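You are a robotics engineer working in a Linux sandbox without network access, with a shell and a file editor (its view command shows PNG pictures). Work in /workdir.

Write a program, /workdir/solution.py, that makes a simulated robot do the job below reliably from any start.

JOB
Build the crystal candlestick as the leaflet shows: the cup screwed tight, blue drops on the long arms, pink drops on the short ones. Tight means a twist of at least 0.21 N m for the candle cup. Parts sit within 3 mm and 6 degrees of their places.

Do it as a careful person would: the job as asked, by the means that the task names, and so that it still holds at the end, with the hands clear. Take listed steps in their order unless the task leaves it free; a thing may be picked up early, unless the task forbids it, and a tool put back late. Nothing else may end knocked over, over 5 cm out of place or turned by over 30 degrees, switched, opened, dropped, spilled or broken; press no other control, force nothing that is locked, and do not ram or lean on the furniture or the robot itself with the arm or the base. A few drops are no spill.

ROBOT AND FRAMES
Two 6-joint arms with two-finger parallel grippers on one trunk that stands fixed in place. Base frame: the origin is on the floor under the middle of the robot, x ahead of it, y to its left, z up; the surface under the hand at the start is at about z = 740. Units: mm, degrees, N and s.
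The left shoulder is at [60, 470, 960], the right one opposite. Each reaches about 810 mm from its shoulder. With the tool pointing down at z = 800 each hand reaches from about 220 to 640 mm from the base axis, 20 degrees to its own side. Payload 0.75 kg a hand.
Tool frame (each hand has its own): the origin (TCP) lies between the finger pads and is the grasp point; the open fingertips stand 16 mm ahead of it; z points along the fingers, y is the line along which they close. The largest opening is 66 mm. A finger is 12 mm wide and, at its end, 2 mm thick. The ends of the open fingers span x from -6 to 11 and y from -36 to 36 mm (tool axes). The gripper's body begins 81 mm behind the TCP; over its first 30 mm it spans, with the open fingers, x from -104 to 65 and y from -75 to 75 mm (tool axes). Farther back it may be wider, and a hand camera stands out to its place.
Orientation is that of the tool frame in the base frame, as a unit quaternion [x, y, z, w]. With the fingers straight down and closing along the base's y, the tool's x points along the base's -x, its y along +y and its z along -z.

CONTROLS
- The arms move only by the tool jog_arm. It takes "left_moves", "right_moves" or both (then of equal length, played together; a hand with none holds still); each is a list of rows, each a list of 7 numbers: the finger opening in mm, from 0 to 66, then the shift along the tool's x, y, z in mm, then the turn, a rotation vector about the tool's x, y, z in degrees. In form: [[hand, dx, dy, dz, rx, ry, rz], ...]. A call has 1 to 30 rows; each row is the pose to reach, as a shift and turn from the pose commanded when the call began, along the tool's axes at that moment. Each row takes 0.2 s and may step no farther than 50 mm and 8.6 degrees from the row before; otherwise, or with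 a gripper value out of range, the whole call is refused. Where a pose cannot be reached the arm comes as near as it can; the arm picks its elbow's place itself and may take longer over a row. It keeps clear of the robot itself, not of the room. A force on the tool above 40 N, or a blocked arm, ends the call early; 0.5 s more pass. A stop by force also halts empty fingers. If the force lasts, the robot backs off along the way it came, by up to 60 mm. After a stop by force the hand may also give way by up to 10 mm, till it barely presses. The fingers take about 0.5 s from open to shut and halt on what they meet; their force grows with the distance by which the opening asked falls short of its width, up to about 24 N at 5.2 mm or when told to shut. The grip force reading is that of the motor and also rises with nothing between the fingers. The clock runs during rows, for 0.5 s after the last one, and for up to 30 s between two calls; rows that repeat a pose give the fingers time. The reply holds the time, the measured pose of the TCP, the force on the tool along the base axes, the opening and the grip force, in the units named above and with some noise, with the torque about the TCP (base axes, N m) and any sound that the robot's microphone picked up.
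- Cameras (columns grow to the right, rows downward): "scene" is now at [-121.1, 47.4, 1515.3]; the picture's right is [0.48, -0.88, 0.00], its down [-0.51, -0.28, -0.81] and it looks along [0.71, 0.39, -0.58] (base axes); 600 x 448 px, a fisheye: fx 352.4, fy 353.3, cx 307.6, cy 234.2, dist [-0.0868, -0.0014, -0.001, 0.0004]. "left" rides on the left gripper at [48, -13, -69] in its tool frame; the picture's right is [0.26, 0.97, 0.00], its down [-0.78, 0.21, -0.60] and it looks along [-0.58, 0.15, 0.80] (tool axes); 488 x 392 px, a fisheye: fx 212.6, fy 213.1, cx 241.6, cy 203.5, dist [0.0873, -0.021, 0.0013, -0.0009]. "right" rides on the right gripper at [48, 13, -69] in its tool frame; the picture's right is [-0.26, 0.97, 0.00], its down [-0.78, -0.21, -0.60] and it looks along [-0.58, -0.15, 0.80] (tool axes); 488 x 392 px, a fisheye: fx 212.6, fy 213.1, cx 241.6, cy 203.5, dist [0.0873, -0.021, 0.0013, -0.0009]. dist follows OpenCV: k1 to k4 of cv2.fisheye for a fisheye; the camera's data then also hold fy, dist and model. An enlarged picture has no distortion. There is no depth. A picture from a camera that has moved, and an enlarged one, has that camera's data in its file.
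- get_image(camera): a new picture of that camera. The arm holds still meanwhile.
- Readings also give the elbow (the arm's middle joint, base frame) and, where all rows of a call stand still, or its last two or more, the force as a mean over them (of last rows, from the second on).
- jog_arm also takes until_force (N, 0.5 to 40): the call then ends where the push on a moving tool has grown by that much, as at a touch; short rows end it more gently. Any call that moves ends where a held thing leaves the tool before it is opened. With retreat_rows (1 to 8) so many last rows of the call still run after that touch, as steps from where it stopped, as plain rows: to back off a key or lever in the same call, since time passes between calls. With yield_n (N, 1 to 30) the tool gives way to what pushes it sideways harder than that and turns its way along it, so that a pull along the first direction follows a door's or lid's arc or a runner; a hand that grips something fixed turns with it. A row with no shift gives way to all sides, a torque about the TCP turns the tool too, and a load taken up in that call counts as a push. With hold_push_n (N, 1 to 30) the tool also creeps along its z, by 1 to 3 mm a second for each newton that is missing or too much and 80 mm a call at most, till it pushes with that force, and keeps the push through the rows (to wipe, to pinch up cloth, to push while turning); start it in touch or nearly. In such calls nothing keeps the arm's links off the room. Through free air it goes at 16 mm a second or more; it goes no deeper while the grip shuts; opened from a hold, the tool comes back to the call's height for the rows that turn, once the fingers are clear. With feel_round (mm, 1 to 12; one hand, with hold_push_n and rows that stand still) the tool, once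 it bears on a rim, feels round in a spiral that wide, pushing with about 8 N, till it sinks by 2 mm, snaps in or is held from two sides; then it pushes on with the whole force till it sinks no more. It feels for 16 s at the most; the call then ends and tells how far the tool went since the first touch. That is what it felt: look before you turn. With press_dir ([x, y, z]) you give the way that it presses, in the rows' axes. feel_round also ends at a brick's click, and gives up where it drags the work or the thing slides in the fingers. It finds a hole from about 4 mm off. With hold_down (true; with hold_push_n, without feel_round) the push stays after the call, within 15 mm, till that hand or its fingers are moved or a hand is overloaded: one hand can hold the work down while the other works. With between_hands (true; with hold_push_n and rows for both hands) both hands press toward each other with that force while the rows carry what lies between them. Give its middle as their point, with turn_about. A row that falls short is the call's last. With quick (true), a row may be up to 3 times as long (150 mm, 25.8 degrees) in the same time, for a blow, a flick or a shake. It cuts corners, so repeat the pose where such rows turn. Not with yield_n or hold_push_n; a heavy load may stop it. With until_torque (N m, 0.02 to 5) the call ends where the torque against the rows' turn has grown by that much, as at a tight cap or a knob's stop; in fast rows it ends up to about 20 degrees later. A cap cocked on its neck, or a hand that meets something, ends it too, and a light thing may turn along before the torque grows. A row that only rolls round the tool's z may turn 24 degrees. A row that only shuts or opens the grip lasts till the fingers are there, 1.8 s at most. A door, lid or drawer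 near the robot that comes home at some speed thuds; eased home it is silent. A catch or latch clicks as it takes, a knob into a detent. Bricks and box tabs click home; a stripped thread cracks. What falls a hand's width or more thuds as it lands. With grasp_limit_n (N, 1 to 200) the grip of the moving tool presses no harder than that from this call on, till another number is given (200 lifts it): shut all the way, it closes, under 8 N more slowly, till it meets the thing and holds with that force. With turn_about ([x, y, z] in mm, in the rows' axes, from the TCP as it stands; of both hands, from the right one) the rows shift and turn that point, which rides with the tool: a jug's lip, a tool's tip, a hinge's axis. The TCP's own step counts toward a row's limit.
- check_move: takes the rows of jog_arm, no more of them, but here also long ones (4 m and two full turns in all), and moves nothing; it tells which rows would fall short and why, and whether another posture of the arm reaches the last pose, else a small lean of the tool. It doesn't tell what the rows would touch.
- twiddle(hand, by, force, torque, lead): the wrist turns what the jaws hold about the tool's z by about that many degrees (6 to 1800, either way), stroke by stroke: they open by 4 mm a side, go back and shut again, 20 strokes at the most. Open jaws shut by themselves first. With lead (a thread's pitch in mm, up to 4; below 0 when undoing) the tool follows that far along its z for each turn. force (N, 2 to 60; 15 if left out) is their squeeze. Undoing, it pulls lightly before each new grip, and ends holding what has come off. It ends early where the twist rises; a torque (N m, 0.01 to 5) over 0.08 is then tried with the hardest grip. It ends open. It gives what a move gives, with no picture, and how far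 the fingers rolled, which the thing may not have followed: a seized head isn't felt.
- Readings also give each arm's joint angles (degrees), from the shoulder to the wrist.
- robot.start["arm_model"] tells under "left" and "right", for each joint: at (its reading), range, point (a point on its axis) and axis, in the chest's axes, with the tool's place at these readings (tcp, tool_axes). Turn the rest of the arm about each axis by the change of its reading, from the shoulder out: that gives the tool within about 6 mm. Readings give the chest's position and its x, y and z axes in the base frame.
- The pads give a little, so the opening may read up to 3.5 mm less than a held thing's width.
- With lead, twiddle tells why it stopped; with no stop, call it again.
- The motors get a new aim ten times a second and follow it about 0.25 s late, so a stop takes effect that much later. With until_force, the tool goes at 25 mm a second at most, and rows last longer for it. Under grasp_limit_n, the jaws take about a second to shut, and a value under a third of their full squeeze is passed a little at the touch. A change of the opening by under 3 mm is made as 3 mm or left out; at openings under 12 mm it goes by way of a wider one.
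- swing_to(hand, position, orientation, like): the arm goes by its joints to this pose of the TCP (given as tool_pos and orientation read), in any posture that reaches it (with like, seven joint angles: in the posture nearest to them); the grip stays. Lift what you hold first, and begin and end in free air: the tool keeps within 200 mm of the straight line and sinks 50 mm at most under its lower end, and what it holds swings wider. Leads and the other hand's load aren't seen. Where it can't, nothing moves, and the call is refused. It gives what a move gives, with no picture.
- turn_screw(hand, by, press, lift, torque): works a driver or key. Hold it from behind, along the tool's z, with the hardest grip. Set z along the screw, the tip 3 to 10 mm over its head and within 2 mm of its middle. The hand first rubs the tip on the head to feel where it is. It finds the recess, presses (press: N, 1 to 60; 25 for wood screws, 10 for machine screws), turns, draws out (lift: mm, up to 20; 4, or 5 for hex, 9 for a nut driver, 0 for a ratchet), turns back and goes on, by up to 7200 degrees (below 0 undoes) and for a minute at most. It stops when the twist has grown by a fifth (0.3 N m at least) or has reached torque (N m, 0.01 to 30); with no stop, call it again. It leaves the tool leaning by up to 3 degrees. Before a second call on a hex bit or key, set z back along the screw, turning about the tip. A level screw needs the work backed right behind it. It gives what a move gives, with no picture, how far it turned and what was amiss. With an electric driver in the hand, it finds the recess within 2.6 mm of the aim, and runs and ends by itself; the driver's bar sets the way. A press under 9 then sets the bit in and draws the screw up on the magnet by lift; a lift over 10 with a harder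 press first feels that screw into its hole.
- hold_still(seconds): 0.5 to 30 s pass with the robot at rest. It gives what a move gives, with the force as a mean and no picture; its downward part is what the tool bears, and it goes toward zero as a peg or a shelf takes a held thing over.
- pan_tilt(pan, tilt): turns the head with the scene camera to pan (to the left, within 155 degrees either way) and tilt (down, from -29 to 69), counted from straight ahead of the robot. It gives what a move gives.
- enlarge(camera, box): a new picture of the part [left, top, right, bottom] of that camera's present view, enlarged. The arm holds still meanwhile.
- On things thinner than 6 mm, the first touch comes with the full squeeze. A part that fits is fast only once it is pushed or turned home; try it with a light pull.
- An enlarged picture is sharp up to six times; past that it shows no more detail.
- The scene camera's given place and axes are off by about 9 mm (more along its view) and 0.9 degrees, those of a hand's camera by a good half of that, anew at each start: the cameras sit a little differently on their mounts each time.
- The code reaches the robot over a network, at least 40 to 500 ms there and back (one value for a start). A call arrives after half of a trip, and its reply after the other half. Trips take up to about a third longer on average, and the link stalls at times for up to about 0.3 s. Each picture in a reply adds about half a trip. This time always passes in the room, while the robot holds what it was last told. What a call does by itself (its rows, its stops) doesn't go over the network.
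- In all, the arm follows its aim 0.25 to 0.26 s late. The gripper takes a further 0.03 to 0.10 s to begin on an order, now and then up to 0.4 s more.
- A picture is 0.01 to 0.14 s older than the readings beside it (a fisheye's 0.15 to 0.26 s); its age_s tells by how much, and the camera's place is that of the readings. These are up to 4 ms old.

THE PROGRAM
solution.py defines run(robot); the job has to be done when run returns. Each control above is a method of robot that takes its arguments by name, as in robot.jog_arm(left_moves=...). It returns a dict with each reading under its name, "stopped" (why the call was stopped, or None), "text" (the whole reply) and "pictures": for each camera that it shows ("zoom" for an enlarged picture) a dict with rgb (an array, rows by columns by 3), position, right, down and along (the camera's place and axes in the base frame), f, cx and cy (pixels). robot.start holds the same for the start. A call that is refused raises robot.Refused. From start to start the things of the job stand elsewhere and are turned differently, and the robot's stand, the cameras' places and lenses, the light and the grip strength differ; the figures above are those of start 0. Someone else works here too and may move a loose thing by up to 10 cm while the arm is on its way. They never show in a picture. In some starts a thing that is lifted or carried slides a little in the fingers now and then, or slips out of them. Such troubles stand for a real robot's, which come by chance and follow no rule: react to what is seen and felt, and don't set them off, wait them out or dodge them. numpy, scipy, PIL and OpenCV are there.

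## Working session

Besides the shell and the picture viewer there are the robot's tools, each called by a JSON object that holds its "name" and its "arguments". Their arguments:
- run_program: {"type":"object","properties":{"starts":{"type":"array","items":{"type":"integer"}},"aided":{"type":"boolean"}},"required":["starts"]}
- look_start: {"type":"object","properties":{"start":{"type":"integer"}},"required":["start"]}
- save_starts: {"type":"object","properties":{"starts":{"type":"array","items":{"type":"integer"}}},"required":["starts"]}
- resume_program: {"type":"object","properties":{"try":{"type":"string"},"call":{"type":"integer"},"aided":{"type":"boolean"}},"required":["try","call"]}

Start 0 reads:
clock: 0.0
left_tool_pos: [341.2, 87.4, 1031.2]
left_orientation: [0.002, 1.0, 0.006, -0.006]
left_contact_force: [0.9, -0.3, 0.6]
left_ft_torque: [0.03, -0.01, -0.01]
left_grip_width: 65.9
left_gripper_force: 0.1
left_joint angles: [53.6, 24.6, 0.0, 61.0, 0.2, 95.4, 53.4]
left_elbow: [166.2, 325.9, 1208.0]
right_tool_pos: [313.8, -161.3, 1033.3]
right_orientation: [-0.002, 1.0, -0.005, -0.005]
right_contact_force: [0.4, 0.8, 0.0]
right_ft_torque: [-0.01, 0.01, -0.01]
right_grip_width: 65.9
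right_gripper_force: 0.0
right_joint angles: [50.5, 8.4, 0.0, 84.5, 0.1, 88.0, 50.2]
right_elbow: [125.2, -391.0, 1248.0]
chest position: [0.0, -0.1, 959.9]
chest axes: [[1.0, 0.0, 0.0], [0.0, 1.0, 0.0], [0.0, 0.0, 1.0]]
head pan, tilt: [28.9, 35.7]
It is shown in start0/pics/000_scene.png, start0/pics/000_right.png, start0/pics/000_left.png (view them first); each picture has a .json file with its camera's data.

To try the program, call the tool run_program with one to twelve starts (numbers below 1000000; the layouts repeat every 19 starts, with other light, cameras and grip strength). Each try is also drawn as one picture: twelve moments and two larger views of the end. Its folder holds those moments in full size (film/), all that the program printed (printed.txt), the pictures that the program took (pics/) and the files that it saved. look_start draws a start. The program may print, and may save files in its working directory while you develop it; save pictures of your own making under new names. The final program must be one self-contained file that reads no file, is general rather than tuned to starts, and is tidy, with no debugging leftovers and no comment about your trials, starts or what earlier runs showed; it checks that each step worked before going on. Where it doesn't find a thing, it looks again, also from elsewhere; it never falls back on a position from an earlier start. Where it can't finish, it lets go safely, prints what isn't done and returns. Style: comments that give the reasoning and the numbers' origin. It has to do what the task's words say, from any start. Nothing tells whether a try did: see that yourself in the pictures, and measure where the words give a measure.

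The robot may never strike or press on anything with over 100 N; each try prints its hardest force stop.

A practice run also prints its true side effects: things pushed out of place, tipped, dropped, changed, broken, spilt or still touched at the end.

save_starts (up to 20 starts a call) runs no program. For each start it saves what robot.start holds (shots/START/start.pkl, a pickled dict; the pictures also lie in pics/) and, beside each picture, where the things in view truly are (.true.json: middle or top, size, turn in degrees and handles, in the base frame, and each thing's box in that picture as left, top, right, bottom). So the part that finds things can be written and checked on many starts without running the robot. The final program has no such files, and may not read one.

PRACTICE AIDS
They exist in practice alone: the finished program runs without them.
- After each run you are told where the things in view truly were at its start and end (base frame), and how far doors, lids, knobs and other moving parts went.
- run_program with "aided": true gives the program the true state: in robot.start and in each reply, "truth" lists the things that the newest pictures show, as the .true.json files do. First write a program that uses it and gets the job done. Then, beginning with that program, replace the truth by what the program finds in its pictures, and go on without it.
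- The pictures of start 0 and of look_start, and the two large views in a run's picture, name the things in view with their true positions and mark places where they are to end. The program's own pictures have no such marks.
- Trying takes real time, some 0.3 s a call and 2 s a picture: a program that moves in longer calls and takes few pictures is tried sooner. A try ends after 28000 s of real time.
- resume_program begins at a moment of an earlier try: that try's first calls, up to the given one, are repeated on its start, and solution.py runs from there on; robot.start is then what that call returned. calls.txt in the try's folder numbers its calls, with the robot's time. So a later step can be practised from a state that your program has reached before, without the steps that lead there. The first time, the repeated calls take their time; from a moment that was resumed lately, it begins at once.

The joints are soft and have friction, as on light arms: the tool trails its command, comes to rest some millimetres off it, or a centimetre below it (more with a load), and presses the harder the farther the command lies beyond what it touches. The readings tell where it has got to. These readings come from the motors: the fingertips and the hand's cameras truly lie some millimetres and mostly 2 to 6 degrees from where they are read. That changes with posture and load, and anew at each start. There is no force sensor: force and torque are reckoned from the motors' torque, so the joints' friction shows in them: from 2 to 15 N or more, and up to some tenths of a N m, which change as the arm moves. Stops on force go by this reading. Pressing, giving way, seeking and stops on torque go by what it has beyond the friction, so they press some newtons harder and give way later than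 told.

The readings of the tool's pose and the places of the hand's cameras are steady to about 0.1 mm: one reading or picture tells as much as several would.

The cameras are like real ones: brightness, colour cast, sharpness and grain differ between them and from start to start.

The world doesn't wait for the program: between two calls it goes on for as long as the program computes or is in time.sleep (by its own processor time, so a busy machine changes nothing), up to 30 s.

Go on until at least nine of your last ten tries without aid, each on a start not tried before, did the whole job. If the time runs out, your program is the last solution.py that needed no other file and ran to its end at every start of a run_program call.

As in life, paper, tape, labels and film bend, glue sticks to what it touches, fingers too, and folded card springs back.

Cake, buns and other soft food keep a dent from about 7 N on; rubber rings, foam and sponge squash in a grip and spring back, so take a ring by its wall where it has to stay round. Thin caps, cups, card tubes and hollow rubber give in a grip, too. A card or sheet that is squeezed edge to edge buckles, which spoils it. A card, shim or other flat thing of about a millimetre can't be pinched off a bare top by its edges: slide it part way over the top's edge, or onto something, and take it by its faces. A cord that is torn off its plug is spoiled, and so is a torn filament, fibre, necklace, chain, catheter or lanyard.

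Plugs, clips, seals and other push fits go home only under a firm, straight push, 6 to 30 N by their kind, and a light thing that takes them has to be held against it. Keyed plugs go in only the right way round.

```bash
cd /workdir; ls -laR . | head -50; cat start0/pics/*.json; nproc; free -g
```

```text
.:
total 16
drwxr-xr-x  4 agent agent 4096 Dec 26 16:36 .
drwxr-xr-x 22 root  root  4096 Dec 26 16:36 ..
drwxr-xr-x  2 agent agent 4096 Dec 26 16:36 pics
drwxr-xr-x  3 agent agent 4096 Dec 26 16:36 start0

./pics:
total 8
drwxr-xr-x 2 agent agent 4096 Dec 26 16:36 .
drwxr-xr-x 4 agent agent 4096 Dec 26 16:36 ..

./start0:
total 12
drwxr-xr-x 3 agent agent 4096 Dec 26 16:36 .
drwxr-xr-x 4 agent agent 4096 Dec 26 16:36 ..
drwxr-xr-x 2 agent agent 4096 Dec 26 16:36 pics

./start0/pics:
total 952
drwxr-xr-x 2 agent agent   4096 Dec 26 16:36 .
drwxr-xr-x 3 agent agent   4096 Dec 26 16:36 ..
-rw-r--r-- 1 agent agent    270 Jan  1  1970 000_left.json
-rw-r--r-- 1 agent agent 275932 Jan  1  1970 000_left.png
-rw-r--r-- 1 agent agent    274 Jan  1  1970 000_right.json
-rw-r--r-- 1 agent agent 258480 Jan  1  1970 000_right.png
-rw-r--r-- 1 agent agent    272 Jan  1  1970 000_scene.json
-rw-r--r-- 1 agent agent 413138 Jan  1  1970 000_scene.png
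{"position": [294.0, 75.4, 1100.5], "right": [-0.2518, 0.9677, 0.0159], "down": [0.7838, 0.1943, 0.5898], "along": [0.5676, 0.161, -0.8074], "f": 212.6, "cx": 241.6, "cy": 203.5, "fy": 213.1, "dist": [0.0873, -0.021, 0.0013, -0.0009], "model": "fisheye", "age_s": 0.243}{"position": [266.9, -148.6, 1102.8], "right": [0.2522, 0.9676, -0.0118], "down": [0.7828, -0.1969, 0.5903], "along": [0.5689, -0.1582, -0.8071], "f": 212.6, "cx": 241.6, "cy": 203.5, "fy": 213.1, "dist": [0.0873, -0.021, 0.0013, -0.0009], "model": "fisheye", "age_s": 0.24}{"position": [-121.1, 47.4, 1515.3], "right": [0.4834, -0.8754, 0.0], "down": [-0.511, -0.2822, -0.8119], "along": [0.7108, 0.3925, -0.5837], "f": 352.4, "cx": 307.6, "cy": 234.2, "fy": 353.3, "dist": [-0.0868, -0.0014, -0.001, 0.0004], "model": "fisheye", "age_s": 0.189}2
               total        used        free      shared  buff/cache   available
Mem:               3           0           3           0           0           3
Swap:              0           0           0
```

View /workdir/start0/pics/000_scene.png

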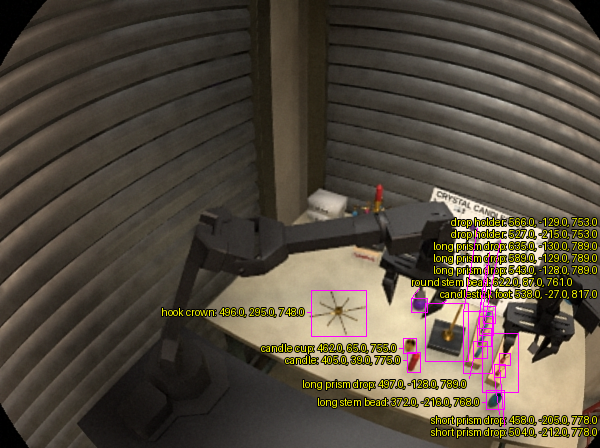

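View /workdir/start0/pics/000_right.png

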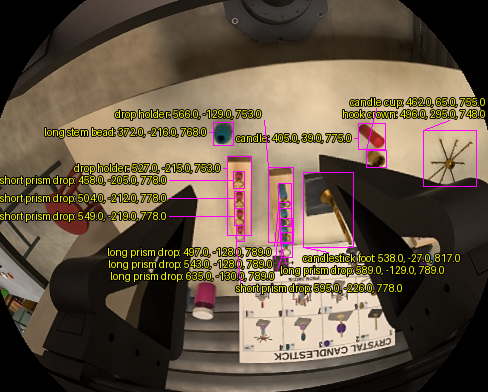

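View /workdir/start0/pics/000_left.png

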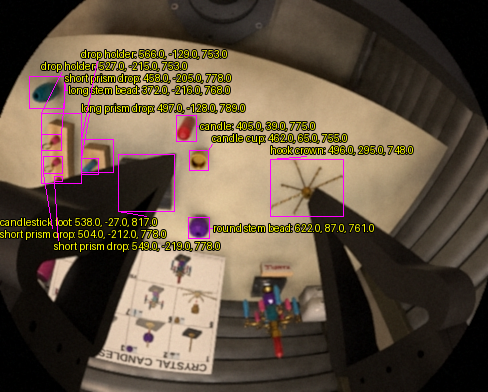

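{"name": "save_starts", "arguments": {"starts": [0,1,2,3,4,5,6,7,8,9,10,11,12,13,14,15,16,17,18]}}

```text
shots/0: start.pkl, pics/000_scene.true.json, pics/000_right.true.json, pics/000_left.true.json
shots/1: start.pkl, pics/000_scene.true.json, pics/000_right.true.json, pics/000_left.true.json
shots/2: start.pkl, pics/000_scene.true.json, pics/000_right.true.json, pics/000_left.true.json
shots/3: start.pkl, pics/000_scene.true.json, pics/000_right.true.json, pics/000_left.true.json
shots/4: start.pkl, pics/000_scene.true.json, pics/000_right.true.json, pics/000_left.true.json
shots/5: start.pkl, pics/000_scene.true.json, pics/000_right.true.json, pics/000_left.true.json
shots/6: start.pkl, pics/000_scene.true.json, pics/000_right.true.json, pics/000_left.true.json
shots/7: start.pkl, pics/000_scene.true.json, pics/000_right.true.json, pics/000_left.true.json
shots/8: start.pkl, pics/000_scene.true.json, pics/000_right.true.json, pics/000_left.true.json
shots/9: start.pkl, pics/000_scene.true.json, pics/000_right.true.json, pics/000_left.true.json
shots/10: start.pkl, pics/000_scene.true.json, pics/000_right.true.json, pics/000_left.true.json
shots/11: start.pkl, pics/000_scene.true.json, pics/000_right.true.json, pics/000_left.true.json
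shots/12: start.pkl, pics/000_scene.true.json, pics/000_right.true.json, pics/000_left.true.json
shots/13: start.pkl, pics/000_scene.true.json, pics/000_right.true.json, pics/000_left.true.json
shots/14: start.pkl, pics/000_scene.true.json, pics/000_right.true.json, pics/000_left.true.json
shots/15: start.pkl, pics/000_scene.true.json, pics/000_right.true.json, pics/000_left.true.json
shots/16: start.pkl, pics/000_scene.true.json, pics/000_right.true.json, pics/000_left.true.json
shots/17: start.pkl, pics/000_scene.true.json, pics/000_right.true.json, pics/000_left.true.json
shots/18: start.pkl, pics/000_scene.true.json, pics/000_right.true.json, pics/000_left.true.json
```

```bash
cd /workdir; ls -R shots | head -40; cat shots/0/pics/*.true.json | head -150; python3 -c "
import pickle
s=pickle.load(open('shots/0/start.pkl','rb'))
for k,v in s.items():
    if k!='pictures': print(k, ':', v)
    else: print({c:list(p.keys()) for c,p in v.items()})
"; python3 -c "import cv2,scipy,numpy,sys;print(cv2.__version__,scipy.__version__,numpy.__version__,sys.version)"; pip list 2>/dev/null
```

```text
shots:
0
1
10
11
12
13
14
15
16
17
18
2
3
4
5
6
7
8
9

shots/0:
pics
start.pkl

shots/0/pics:
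000_left.json
000_left.png
000_left.true.json
000_right.json
000_right.png
000_right.true.json
000_scene.json
000_scene.png
000_scene.true.json

shots/1:
pics
start.pkl

{"time_s": 0.0, "things": [{"name": "candlestick foot", "centre": [538.0, -27.0, 817.0], "size": [100.0, 100.0, 153.0], "yaw": 3.0, "tilt": 0, "foot_top_z": [740.0, 893.0], "box": [118, 154, 174, 211]}, {"name": "round stem bead", "centre": [622.0, 87.0, 761.0], "size": [48.0, 48.0, 42.0], "yaw": 54.0, "tilt": 0, "foot_top_z": [740.0, 782.0], "box": [188, 217, 209, 238]}, {"name": "long stem bead", "centre": [372.0, -216.0, 768.0], "size": [34.0, 34.0, 56.0], "yaw": 149.0, "tilt": 0, "foot_top_z": [740.0, 796.0], "box": [29, 76, 64, 108]}, {"name": "hook crown", "centre": [496.0, 295.0, 748.0], "size": [168.0, 168.0, 16.0], "yaw": 131.0, "tilt": 0, "foot_top_z": [740.0, 756.0], "box": [270, 159, 343, 216]}, {"name": "candle", "centre": [405.0, 39.0, 775.0], "size": [21.0, 21.0, 71.0], "yaw": 180.0, "tilt": 0, "foot_top_z": [740.0, 811.0], "box": [176, 115, 196, 141]}, {"name": "long prism drop", "centre": [497.0, -128.0, 789.0], "size": [14.0, 20.0, 82.0], "yaw": -1.0, "tilt": 0, "foot_top_z": [748.0, 830.0], "box": [81, 158, 98, 174]}, {"name": "long prism drop", "centre": [543.0, -128.0, 789.0], "size": [14.0, 20.0, 82.0], "yaw": -1.0, "tilt": 0, "foot_top_z": [748.0, 830.0]}, {"name": "long prism drop", "centre": [589.0, -129.0, 789.0], "size": [14.0, 20.0, 82.0], "yaw": -1.0, "tilt": 0, "foot_top_z": [748.0, 830.0]}, {"name": "long prism drop", "centre": [635.0, -130.0, 789.0], "size": [14.0, 20.0, 82.0], "yaw": -1.0, "tilt": 0, "foot_top_z": [748.0, 830.0]}, {"name": "short prism drop", "centre": [458.0, -205.0, 778.0], "size": [14.0, 20.0, 60.0], "yaw": -9.0, "tilt": 0, "foot_top_z": [748.0, 808.0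], "box": [41, 134, 61, 150]}, {"name": "short prism drop", "centre": [504.0, -212.0, 778.0], "size": [14.0, 20.0, 60.0], "yaw": -9.0, "tilt": 0, "foot_top_z": [748.0, 808.0], "box": [43, 156, 62, 173]}, {"name": "short prism drop", "centre": [549.0, -219.0, 778.0], "size": [14.0, 20.0, 60.0], "yaw": -9.0, "tilt": 0, "foot_top_z": [748.0, 808.0], "box": [54, 176, 62, 181]}, {"name": "short prism drop", "centre": [595.0, -226.0, 778.0], "size": [14.0, 20.0, 60.0], "yaw": -9.0, "tilt": 0, "foot_top_z": [748.0, 808.0]}, {"name": "candle cup", "centre": [462.0, 65.0, 755.0], "size": [31.0, 31.0, 31.0], "yaw": -160.0, "tilt": 0, "foot_top_z": [740.0, 771.0], "box": [189, 150, 208, 170]}, {"name": "drop holder", "centre": [527.0, -215.0, 753.0], "size": [44.0, 190.0, 26.0], "yaw": -99.0, "tilt": 0, "foot_top_z": [740.0, 766.0], "box": [41, 113, 81, 183]}, {"name": "drop holder", "centre": [566.0, -129.0, 753.0], "size": [44.0, 190.0, 26.0], "yaw": -91.0, "tilt": 0, "foot_top_z": [740.0, 766.0], "box": [81, 139, 113, 172]}]}{"time_s": 0.0, "things": [{"name": "candlestick foot", "centre": [538.0, -27.0, 817.0], "size": [100.0, 100.0, 153.0], "yaw": 3.0, "tilt": 0, "foot_top_z": [740.0, 893.0], "box": [303, 172, 353, 247]}, {"name": "round stem bead", "centre": [622.0, 87.0, 761.0], "size": [48.0, 48.0, 42.0], "yaw": 54.0, "tilt": 0, "foot_top_z": [740.0, 782.0]}, {"name": "long stem bead", "centre": [372.0, -216.0, 768.0], "size": [34.0, 34.0, 56.0], "yaw": 149.0, "tilt": 0, "foot_top_z": [740.0, 796.0], "box": [213, 122, 233, 145]}, {"name": "hook crown", "centre": [496.0, 295.0, 748.0], "size": [168.0, 168.0, 16.0], "yaw": 131.0, "tilt": 0, "foot_top_z": [740.0, 756.0], "box": [423, 130, 476, 186]}, {"name": "candle", "centre": [405.0, 39.0, 775.0], "size": [21.0, 21.0, 71.0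], "yaw": 180.0, "tilt": 0, "foot_top_z": [740.0, 811.0], "box": [358, 123, 385, 149]}, {"name": "long prism drop", "centre": [497.0, -128.0, 789.0], "size": [14.0, 20.0, 82.0], "yaw": -1.0, "tilt": 0, "foot_top_z": [748.0, 830.0], "box": [278, 183, 291, 208]}, {"name": "long prism drop", "centre": [543.0, -128.0, 789.0], "size": [14.0, 20.0, 82.0], "yaw": -1.0, "tilt": 0, "foot_top_z": [748.0, 830.0], "box": [279, 202, 291, 226]}, {"name": "long prism drop", "centre": [589.0, -129.0, 789.0], "size": [14.0, 20.0, 82.0], "yaw": -1.0, "tilt": 0, "foot_top_z": [748.0, 830.0], "box": [280, 218, 292, 243]}, {"name": "long prism drop", "centre": [635.0, -130.0, 789.0], "size": [14.0, 20.0, 82.0], "yaw": -1.0, "tilt": 0, "foot_top_z": [748.0, 830.0], "box": [281, 232, 292, 257]}, {"name": "short prism drop", "centre": [458.0, -205.0, 778.0], "size": [14.0, 20.0, 60.0], "yaw": -9.0, "tilt": 0, "foot_top_z": [748.0, 808.0], "box": [233, 171, 244, 188]}, {"name": "short prism drop", "centre": [504.0, -212.0, 778.0], "size": [14.0, 20.0, 60.0], "yaw": -9.0, "tilt": 0, "foot_top_z": [748.0, 808.0], "box": [234, 191, 244, 208]}, {"name": "short prism drop", "centre": [549.0, -219.0, 778.0], "size": [14.0, 20.0, 60.0], "yaw": -9.0, "tilt": 0, "foot_top_z": [748.0, 808.0], "box": [234, 208, 244, 225]}, {"name": "short prism drop", "centre": [595.0, -226.0, 778.0], "size": [14.0, 20.0, 60.0], "yaw": -9.0, "tilt": 0, "foot_top_z": [748.0, 808.0], "box": [236, 225, 244, 241]}, {"name": "candle cup", "centre": [462.0, 65.0, 755.0], "size": [31.0, 31.0, 31.0], "yaw": -160.0, "tilt": 0, "foot_top_z": [740.0, 771.0], "box": [366, 150, 386, 167]}, {"name": "drop holder", "centre": [527.0, -215.0, 753.0], "size": [44.0, 190.0, 26.0], "yaw": -99.0, "tilt": 0, "foot_top_z": [740.0, 766.0], "box":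 [227, 156, 251, 235]}, {"name": "drop holder", "centre": [566.0, -129.0, 753.0], "size": [44.0, 190.0, 26.0], "yaw": -91.0, "tilt": 0, "foot_top_z": [740.0, 766.0], "box": [268, 167, 293, 242]}]}{"time_s": 0.0, "things": [{"name": "candlestick foot", "centre": [538.0, -27.0, 817.0], "size": [100.0, 100.0, 153.0], "yaw": 3.0, "tilt": 0, "foot_top_z": [740.0, 893.0], "box": [425, 303, 468, 361]}, {"name": "round stem bead", "centre": [622.0, 87.0, 761.0], "size": [48.0, 48.0, 42.0], "yaw": 54.0, "tilt": 0, "foot_top_z": [740.0, 782.0], "box": [411, 298, 427, 312]}, {"name": "long stem bead", "centre": [372.0, -216.0, 768.0], "size": [34.0, 34.0, 56.0], "yaw": 149.0, "tilt": 0, "foot_top_z": [740.0, 796.0], "box": [486, 390, 504, 409]}, {"name": "hook crown", "centre": [496.0, 295.0, 748.0], "size": [168.0, 168.0, 16.0], "yaw": 131.0, "tilt": 0, "foot_top_z": [740.0, 756.0], "box": [311, 290, 366, 336]}, {"name": "candle", "centre": [405.0, 39.0, 775.0], "size": [21.0, 21.0, 71.0], "yaw": 180.0, "tilt": 0, "foot_top_z": [740.0, 811.0], "box": [407, 352, 420, 372]}, {"name": "long prism drop", "centre": [497.0, -128.0, 789.0], "size": [14.0, 20.0, 82.0], "yaw": -1.0, "tilt": 0, "foot_top_z": [748.0, 830.0], "box": [473, 341, 487, 358]}, {"name": "long prism drop", "centre": [543.0, -128.0, 789.0], "size": [14.0, 20.0, 82.0], "yaw": -1.0, "tilt": 0, "foot_top_z": [748.0, 830.0], "box": [477, 328, 491, 346]}, {"name": "long prism drop", "centre": [589.0, -129.0, 789.0], "size": [14.0, 20.0, 82.0], "yaw": -1.0, "tilt": 0, "foot_top_z": [748.0, 830.0], "box": [479, 316, 493, 335]}, {"name": "long prism drop", "centre": [635.0, -130.0, 789.0], "size": [14.0, 20.0, 82.0], "yaw": -1.0, "tilt": 0, "foot_top_z": [748.0, 830.0], "box": [483, 306, 495, 323]}, {"name": "short prism drop",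 "centre": [458.0, -205.0, 778.0], "size": [14.0, 20.0, 60.0], "yaw": -9.0, "tilt": 0, "foot_top_z": [748.0, 808.0], "box": [494, 364, 505, 377]}, {"name": "short prism drop", "centre": [504.0, -212.0, 778.0], "size": [14.0, 20.0, 60.0], "yaw": -9.0, "tilt": 0, "foot_top_z": [748.0, 808.0], "box": [499, 353, 510, 365]}, {"name": "short prism drop", "centre": [549.0, -219.0, 778.0], "size": [14.0, 20.0, 60.0], "yaw": -9.0, "tilt": 0, "foot_top_z": [748.0, 808.0]}, {"name": "short prism drop", "centre": [595.0, -226.0, 778.0], "size": [14.0, 20.0, 60.0], "yaw": -9.0, "tilt": 0, "foot_top_z": [748.0, 808.0]}, {"name": "candle cup", "centre": [462.0, 65.0, 755.0], "size": [31.0, 31.0, 31.0], "yaw": -160.0, "tilt": 0, "foot_top_z": [740.0, 771.0], "box": [403, 338, 416, 353]}, {"name": "drop holder", "centre": [527.0, -215.0, 753.0], "size": [44.0, 190.0, 26.0], "yaw": -99.0, "tilt": 0, "foot_top_z": [740.0, 766.0], "box": [482, 333, 518, 392]}, {"name": "drop holder", "centre": [566.0, -129.0, 753.0], "size": [44.0, 190.0, 26.0], "yaw": -91.0, "tilt": 0, "foot_top_z": [740.0, 766.0], "box": [463, 311, 492, 373]}]}stopped : None
text : clock: 0.0
left_tool_pos: [341.2, 87.4, 1031.2]
left_orientation: [0.002, 1.0, 0.006, -0.006]
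left_contact_force: [0.9, -0.3, 0.6]
left_ft_torque: [0.03, -0.01, -0.01]
left_grip_width: 65.9
left_gripper_force: 0.1
left_joint angles: [53.6, 24.6, 0.0, 61.0, 0.2, 95.4, 53.4]
left_elbow: [166.2, 325.9, 1208.0]
right_tool_pos: [313.8, -161.3, 1033.3]
right_orientation: [-0.002, 1.0, -0.005, -0.005]
right_contact_force: [0.4, 0.8, 0.0]
right_ft_torque: [-0.01, 0.01, -0.01]
right_grip_width: 65.9
right_gripper_force: 0.0
right_joint angles: [50.5, 8.4, 0.0, 84.5, 0.1, 88.0, 50.2]
right_elbow: [125.2, -391.0, 1248.0]
chest position: [0.0, -0.1, 959.9]
chest axes: [[1.0, 0.0, 0.0], [0.0, 1.0, 0.0], [0.0, 0.0, 1.0]]
head pan, tilt: [28.9, 35.7]
clock : 0.0
left_tool_pos : [341.2, 87.4, 1031.2]
left_orientation : [0.002, 1.0, 0.006, -0.006]
left_contact_force : [0.9, -0.3, 0.6]
left_ft_torque : [0.03, -0.01, -0.01]
left_grip_width : 65.9
left_gripper_force : 0.1
left_joint angles : [53.6, 24.6, 0.0, 61.0, 0.2, 95.4, 53.4]
left_elbow : [166.2, 325.9, 1208.0]
right_tool_pos : [313.8, -161.3, 1033.3]
right_orientation : [-0.002, 1.0, -0.005, -0.005]
right_contact_force : [0.4, 0.8, 0.0]
right_ft_torque : [-0.01, 0.01, -0.01]
right_grip_width : 65.9
right_gripper_force : 0.0
right_joint angles : [50.5, 8.4, 0.0, 84.5, 0.1, 88.0, 50.2]
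right_elbow : [125.2, -391.0, 1248.0]
chest position : [0.0, -0.1, 959.9]
chest axes : [[1.0, 0.0, 0.0], [0.0, 1.0, 0.0], [0.0, 0.0, 1.0]]
head pan, tilt : [28.9, 35.7]
{'scene': ['position', 'right', 'down', 'along', 'f', 'cx', 'cy', 'fy', 'dist', 'model', 'age_s', 'rgb'], 'right': ['position', 'right', 'down', 'along', 'f', 'cx', 'cy', 'fy', 'dist', 'model', 'age_s', 'rgb'], 'left': ['position', 'right', 'down', 'along', 'f', 'cx', 'cy', 'fy', 'dist', 'model', 'age_s', 'rgb']}
arm_model : {'left': {'at': [53.61, 24.61, 0.0, 60.99, 0.16, 95.4, 53.36], 'range': [[-175.0, 175.0], [-104.0, 70.0], [0.0, 0.0], [2.0, 178.0], [-175.0, 175.0], [-105.0, 126.0], [-175.0, 175.0]], 'point': [[60.0, 470.0, -48.0], [60.0, 470.0, 0.0], [60.0, 470.0, 0.0], [166.2, 325.8, 248.0], [284.5, 165.3, 263.3], [343.7, 85.1, 271.0], [342.4, 86.4, 166.2]], 'axis': [[0.0, 0.0, -1.0], [0.805, 0.5933, 0.0], [0.0, 0.0, 0.0], [0.805, 0.5933, 0.0], [-0.5915, 0.8026, -0.0767], [0.8051, 0.5931, -0.0027], [0.0126, -0.0125, 0.9998]], 'slides': [False, False, False, False, False, False, False], 'tcp': [341.3, 87.5, 71.2], 'tool_axes': [[-0.9999, 0.0037, 0.0118], [0.0039, 0.9999, 0.0124], [-0.0118, 0.0125, -0.9999]]}, 'right': {'at': [50.51, 8.42, 0.0, 84.46, 0.13, 87.98, 50.24], 'range': [[-175.0, 175.0], [-104.0, 70.0], [0.0, 0.0], [2.0, 178.0], [-175.0, 175.0], [-105.0, 126.0], [-175.0, 175.0]], 'point': [[60.0, -470.0, -48.1], [60.0, -470.0, 0.0], [60.0, -470.0, 0.0], [125.4, -390.6, 288.1], [252.4, -236.5, 278.0], [315.9, -159.4, 273.0], [314.7, -160.5, 168.3]], 'axis': [[0.0, 0.0, 1.0], [-0.7718, 0.6359, 0.0], [0.0, 0.0, 0.0], [-0.7718, 0.6359, 0.0], [0.6351, 0.7708, -0.0502], [-0.7717, 0.636, 0.0023], [-0.0112, -0.0101, -0.9999]], 'slides': [False, False, False, False, False, False, False], 'tcp': [313.7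, -161.4, 73.3], 'tool_axes': [[-0.9999, -0.0039, 0.0105], [-0.004, 0.9999, -0.01], [-0.0104, -0.0101, -0.9999]]}}
4.12.0 1.16.1 2.3.5 3.13.15 (main, Aug  5 2026, 12:25:43) [GCC 15.3.0]
```

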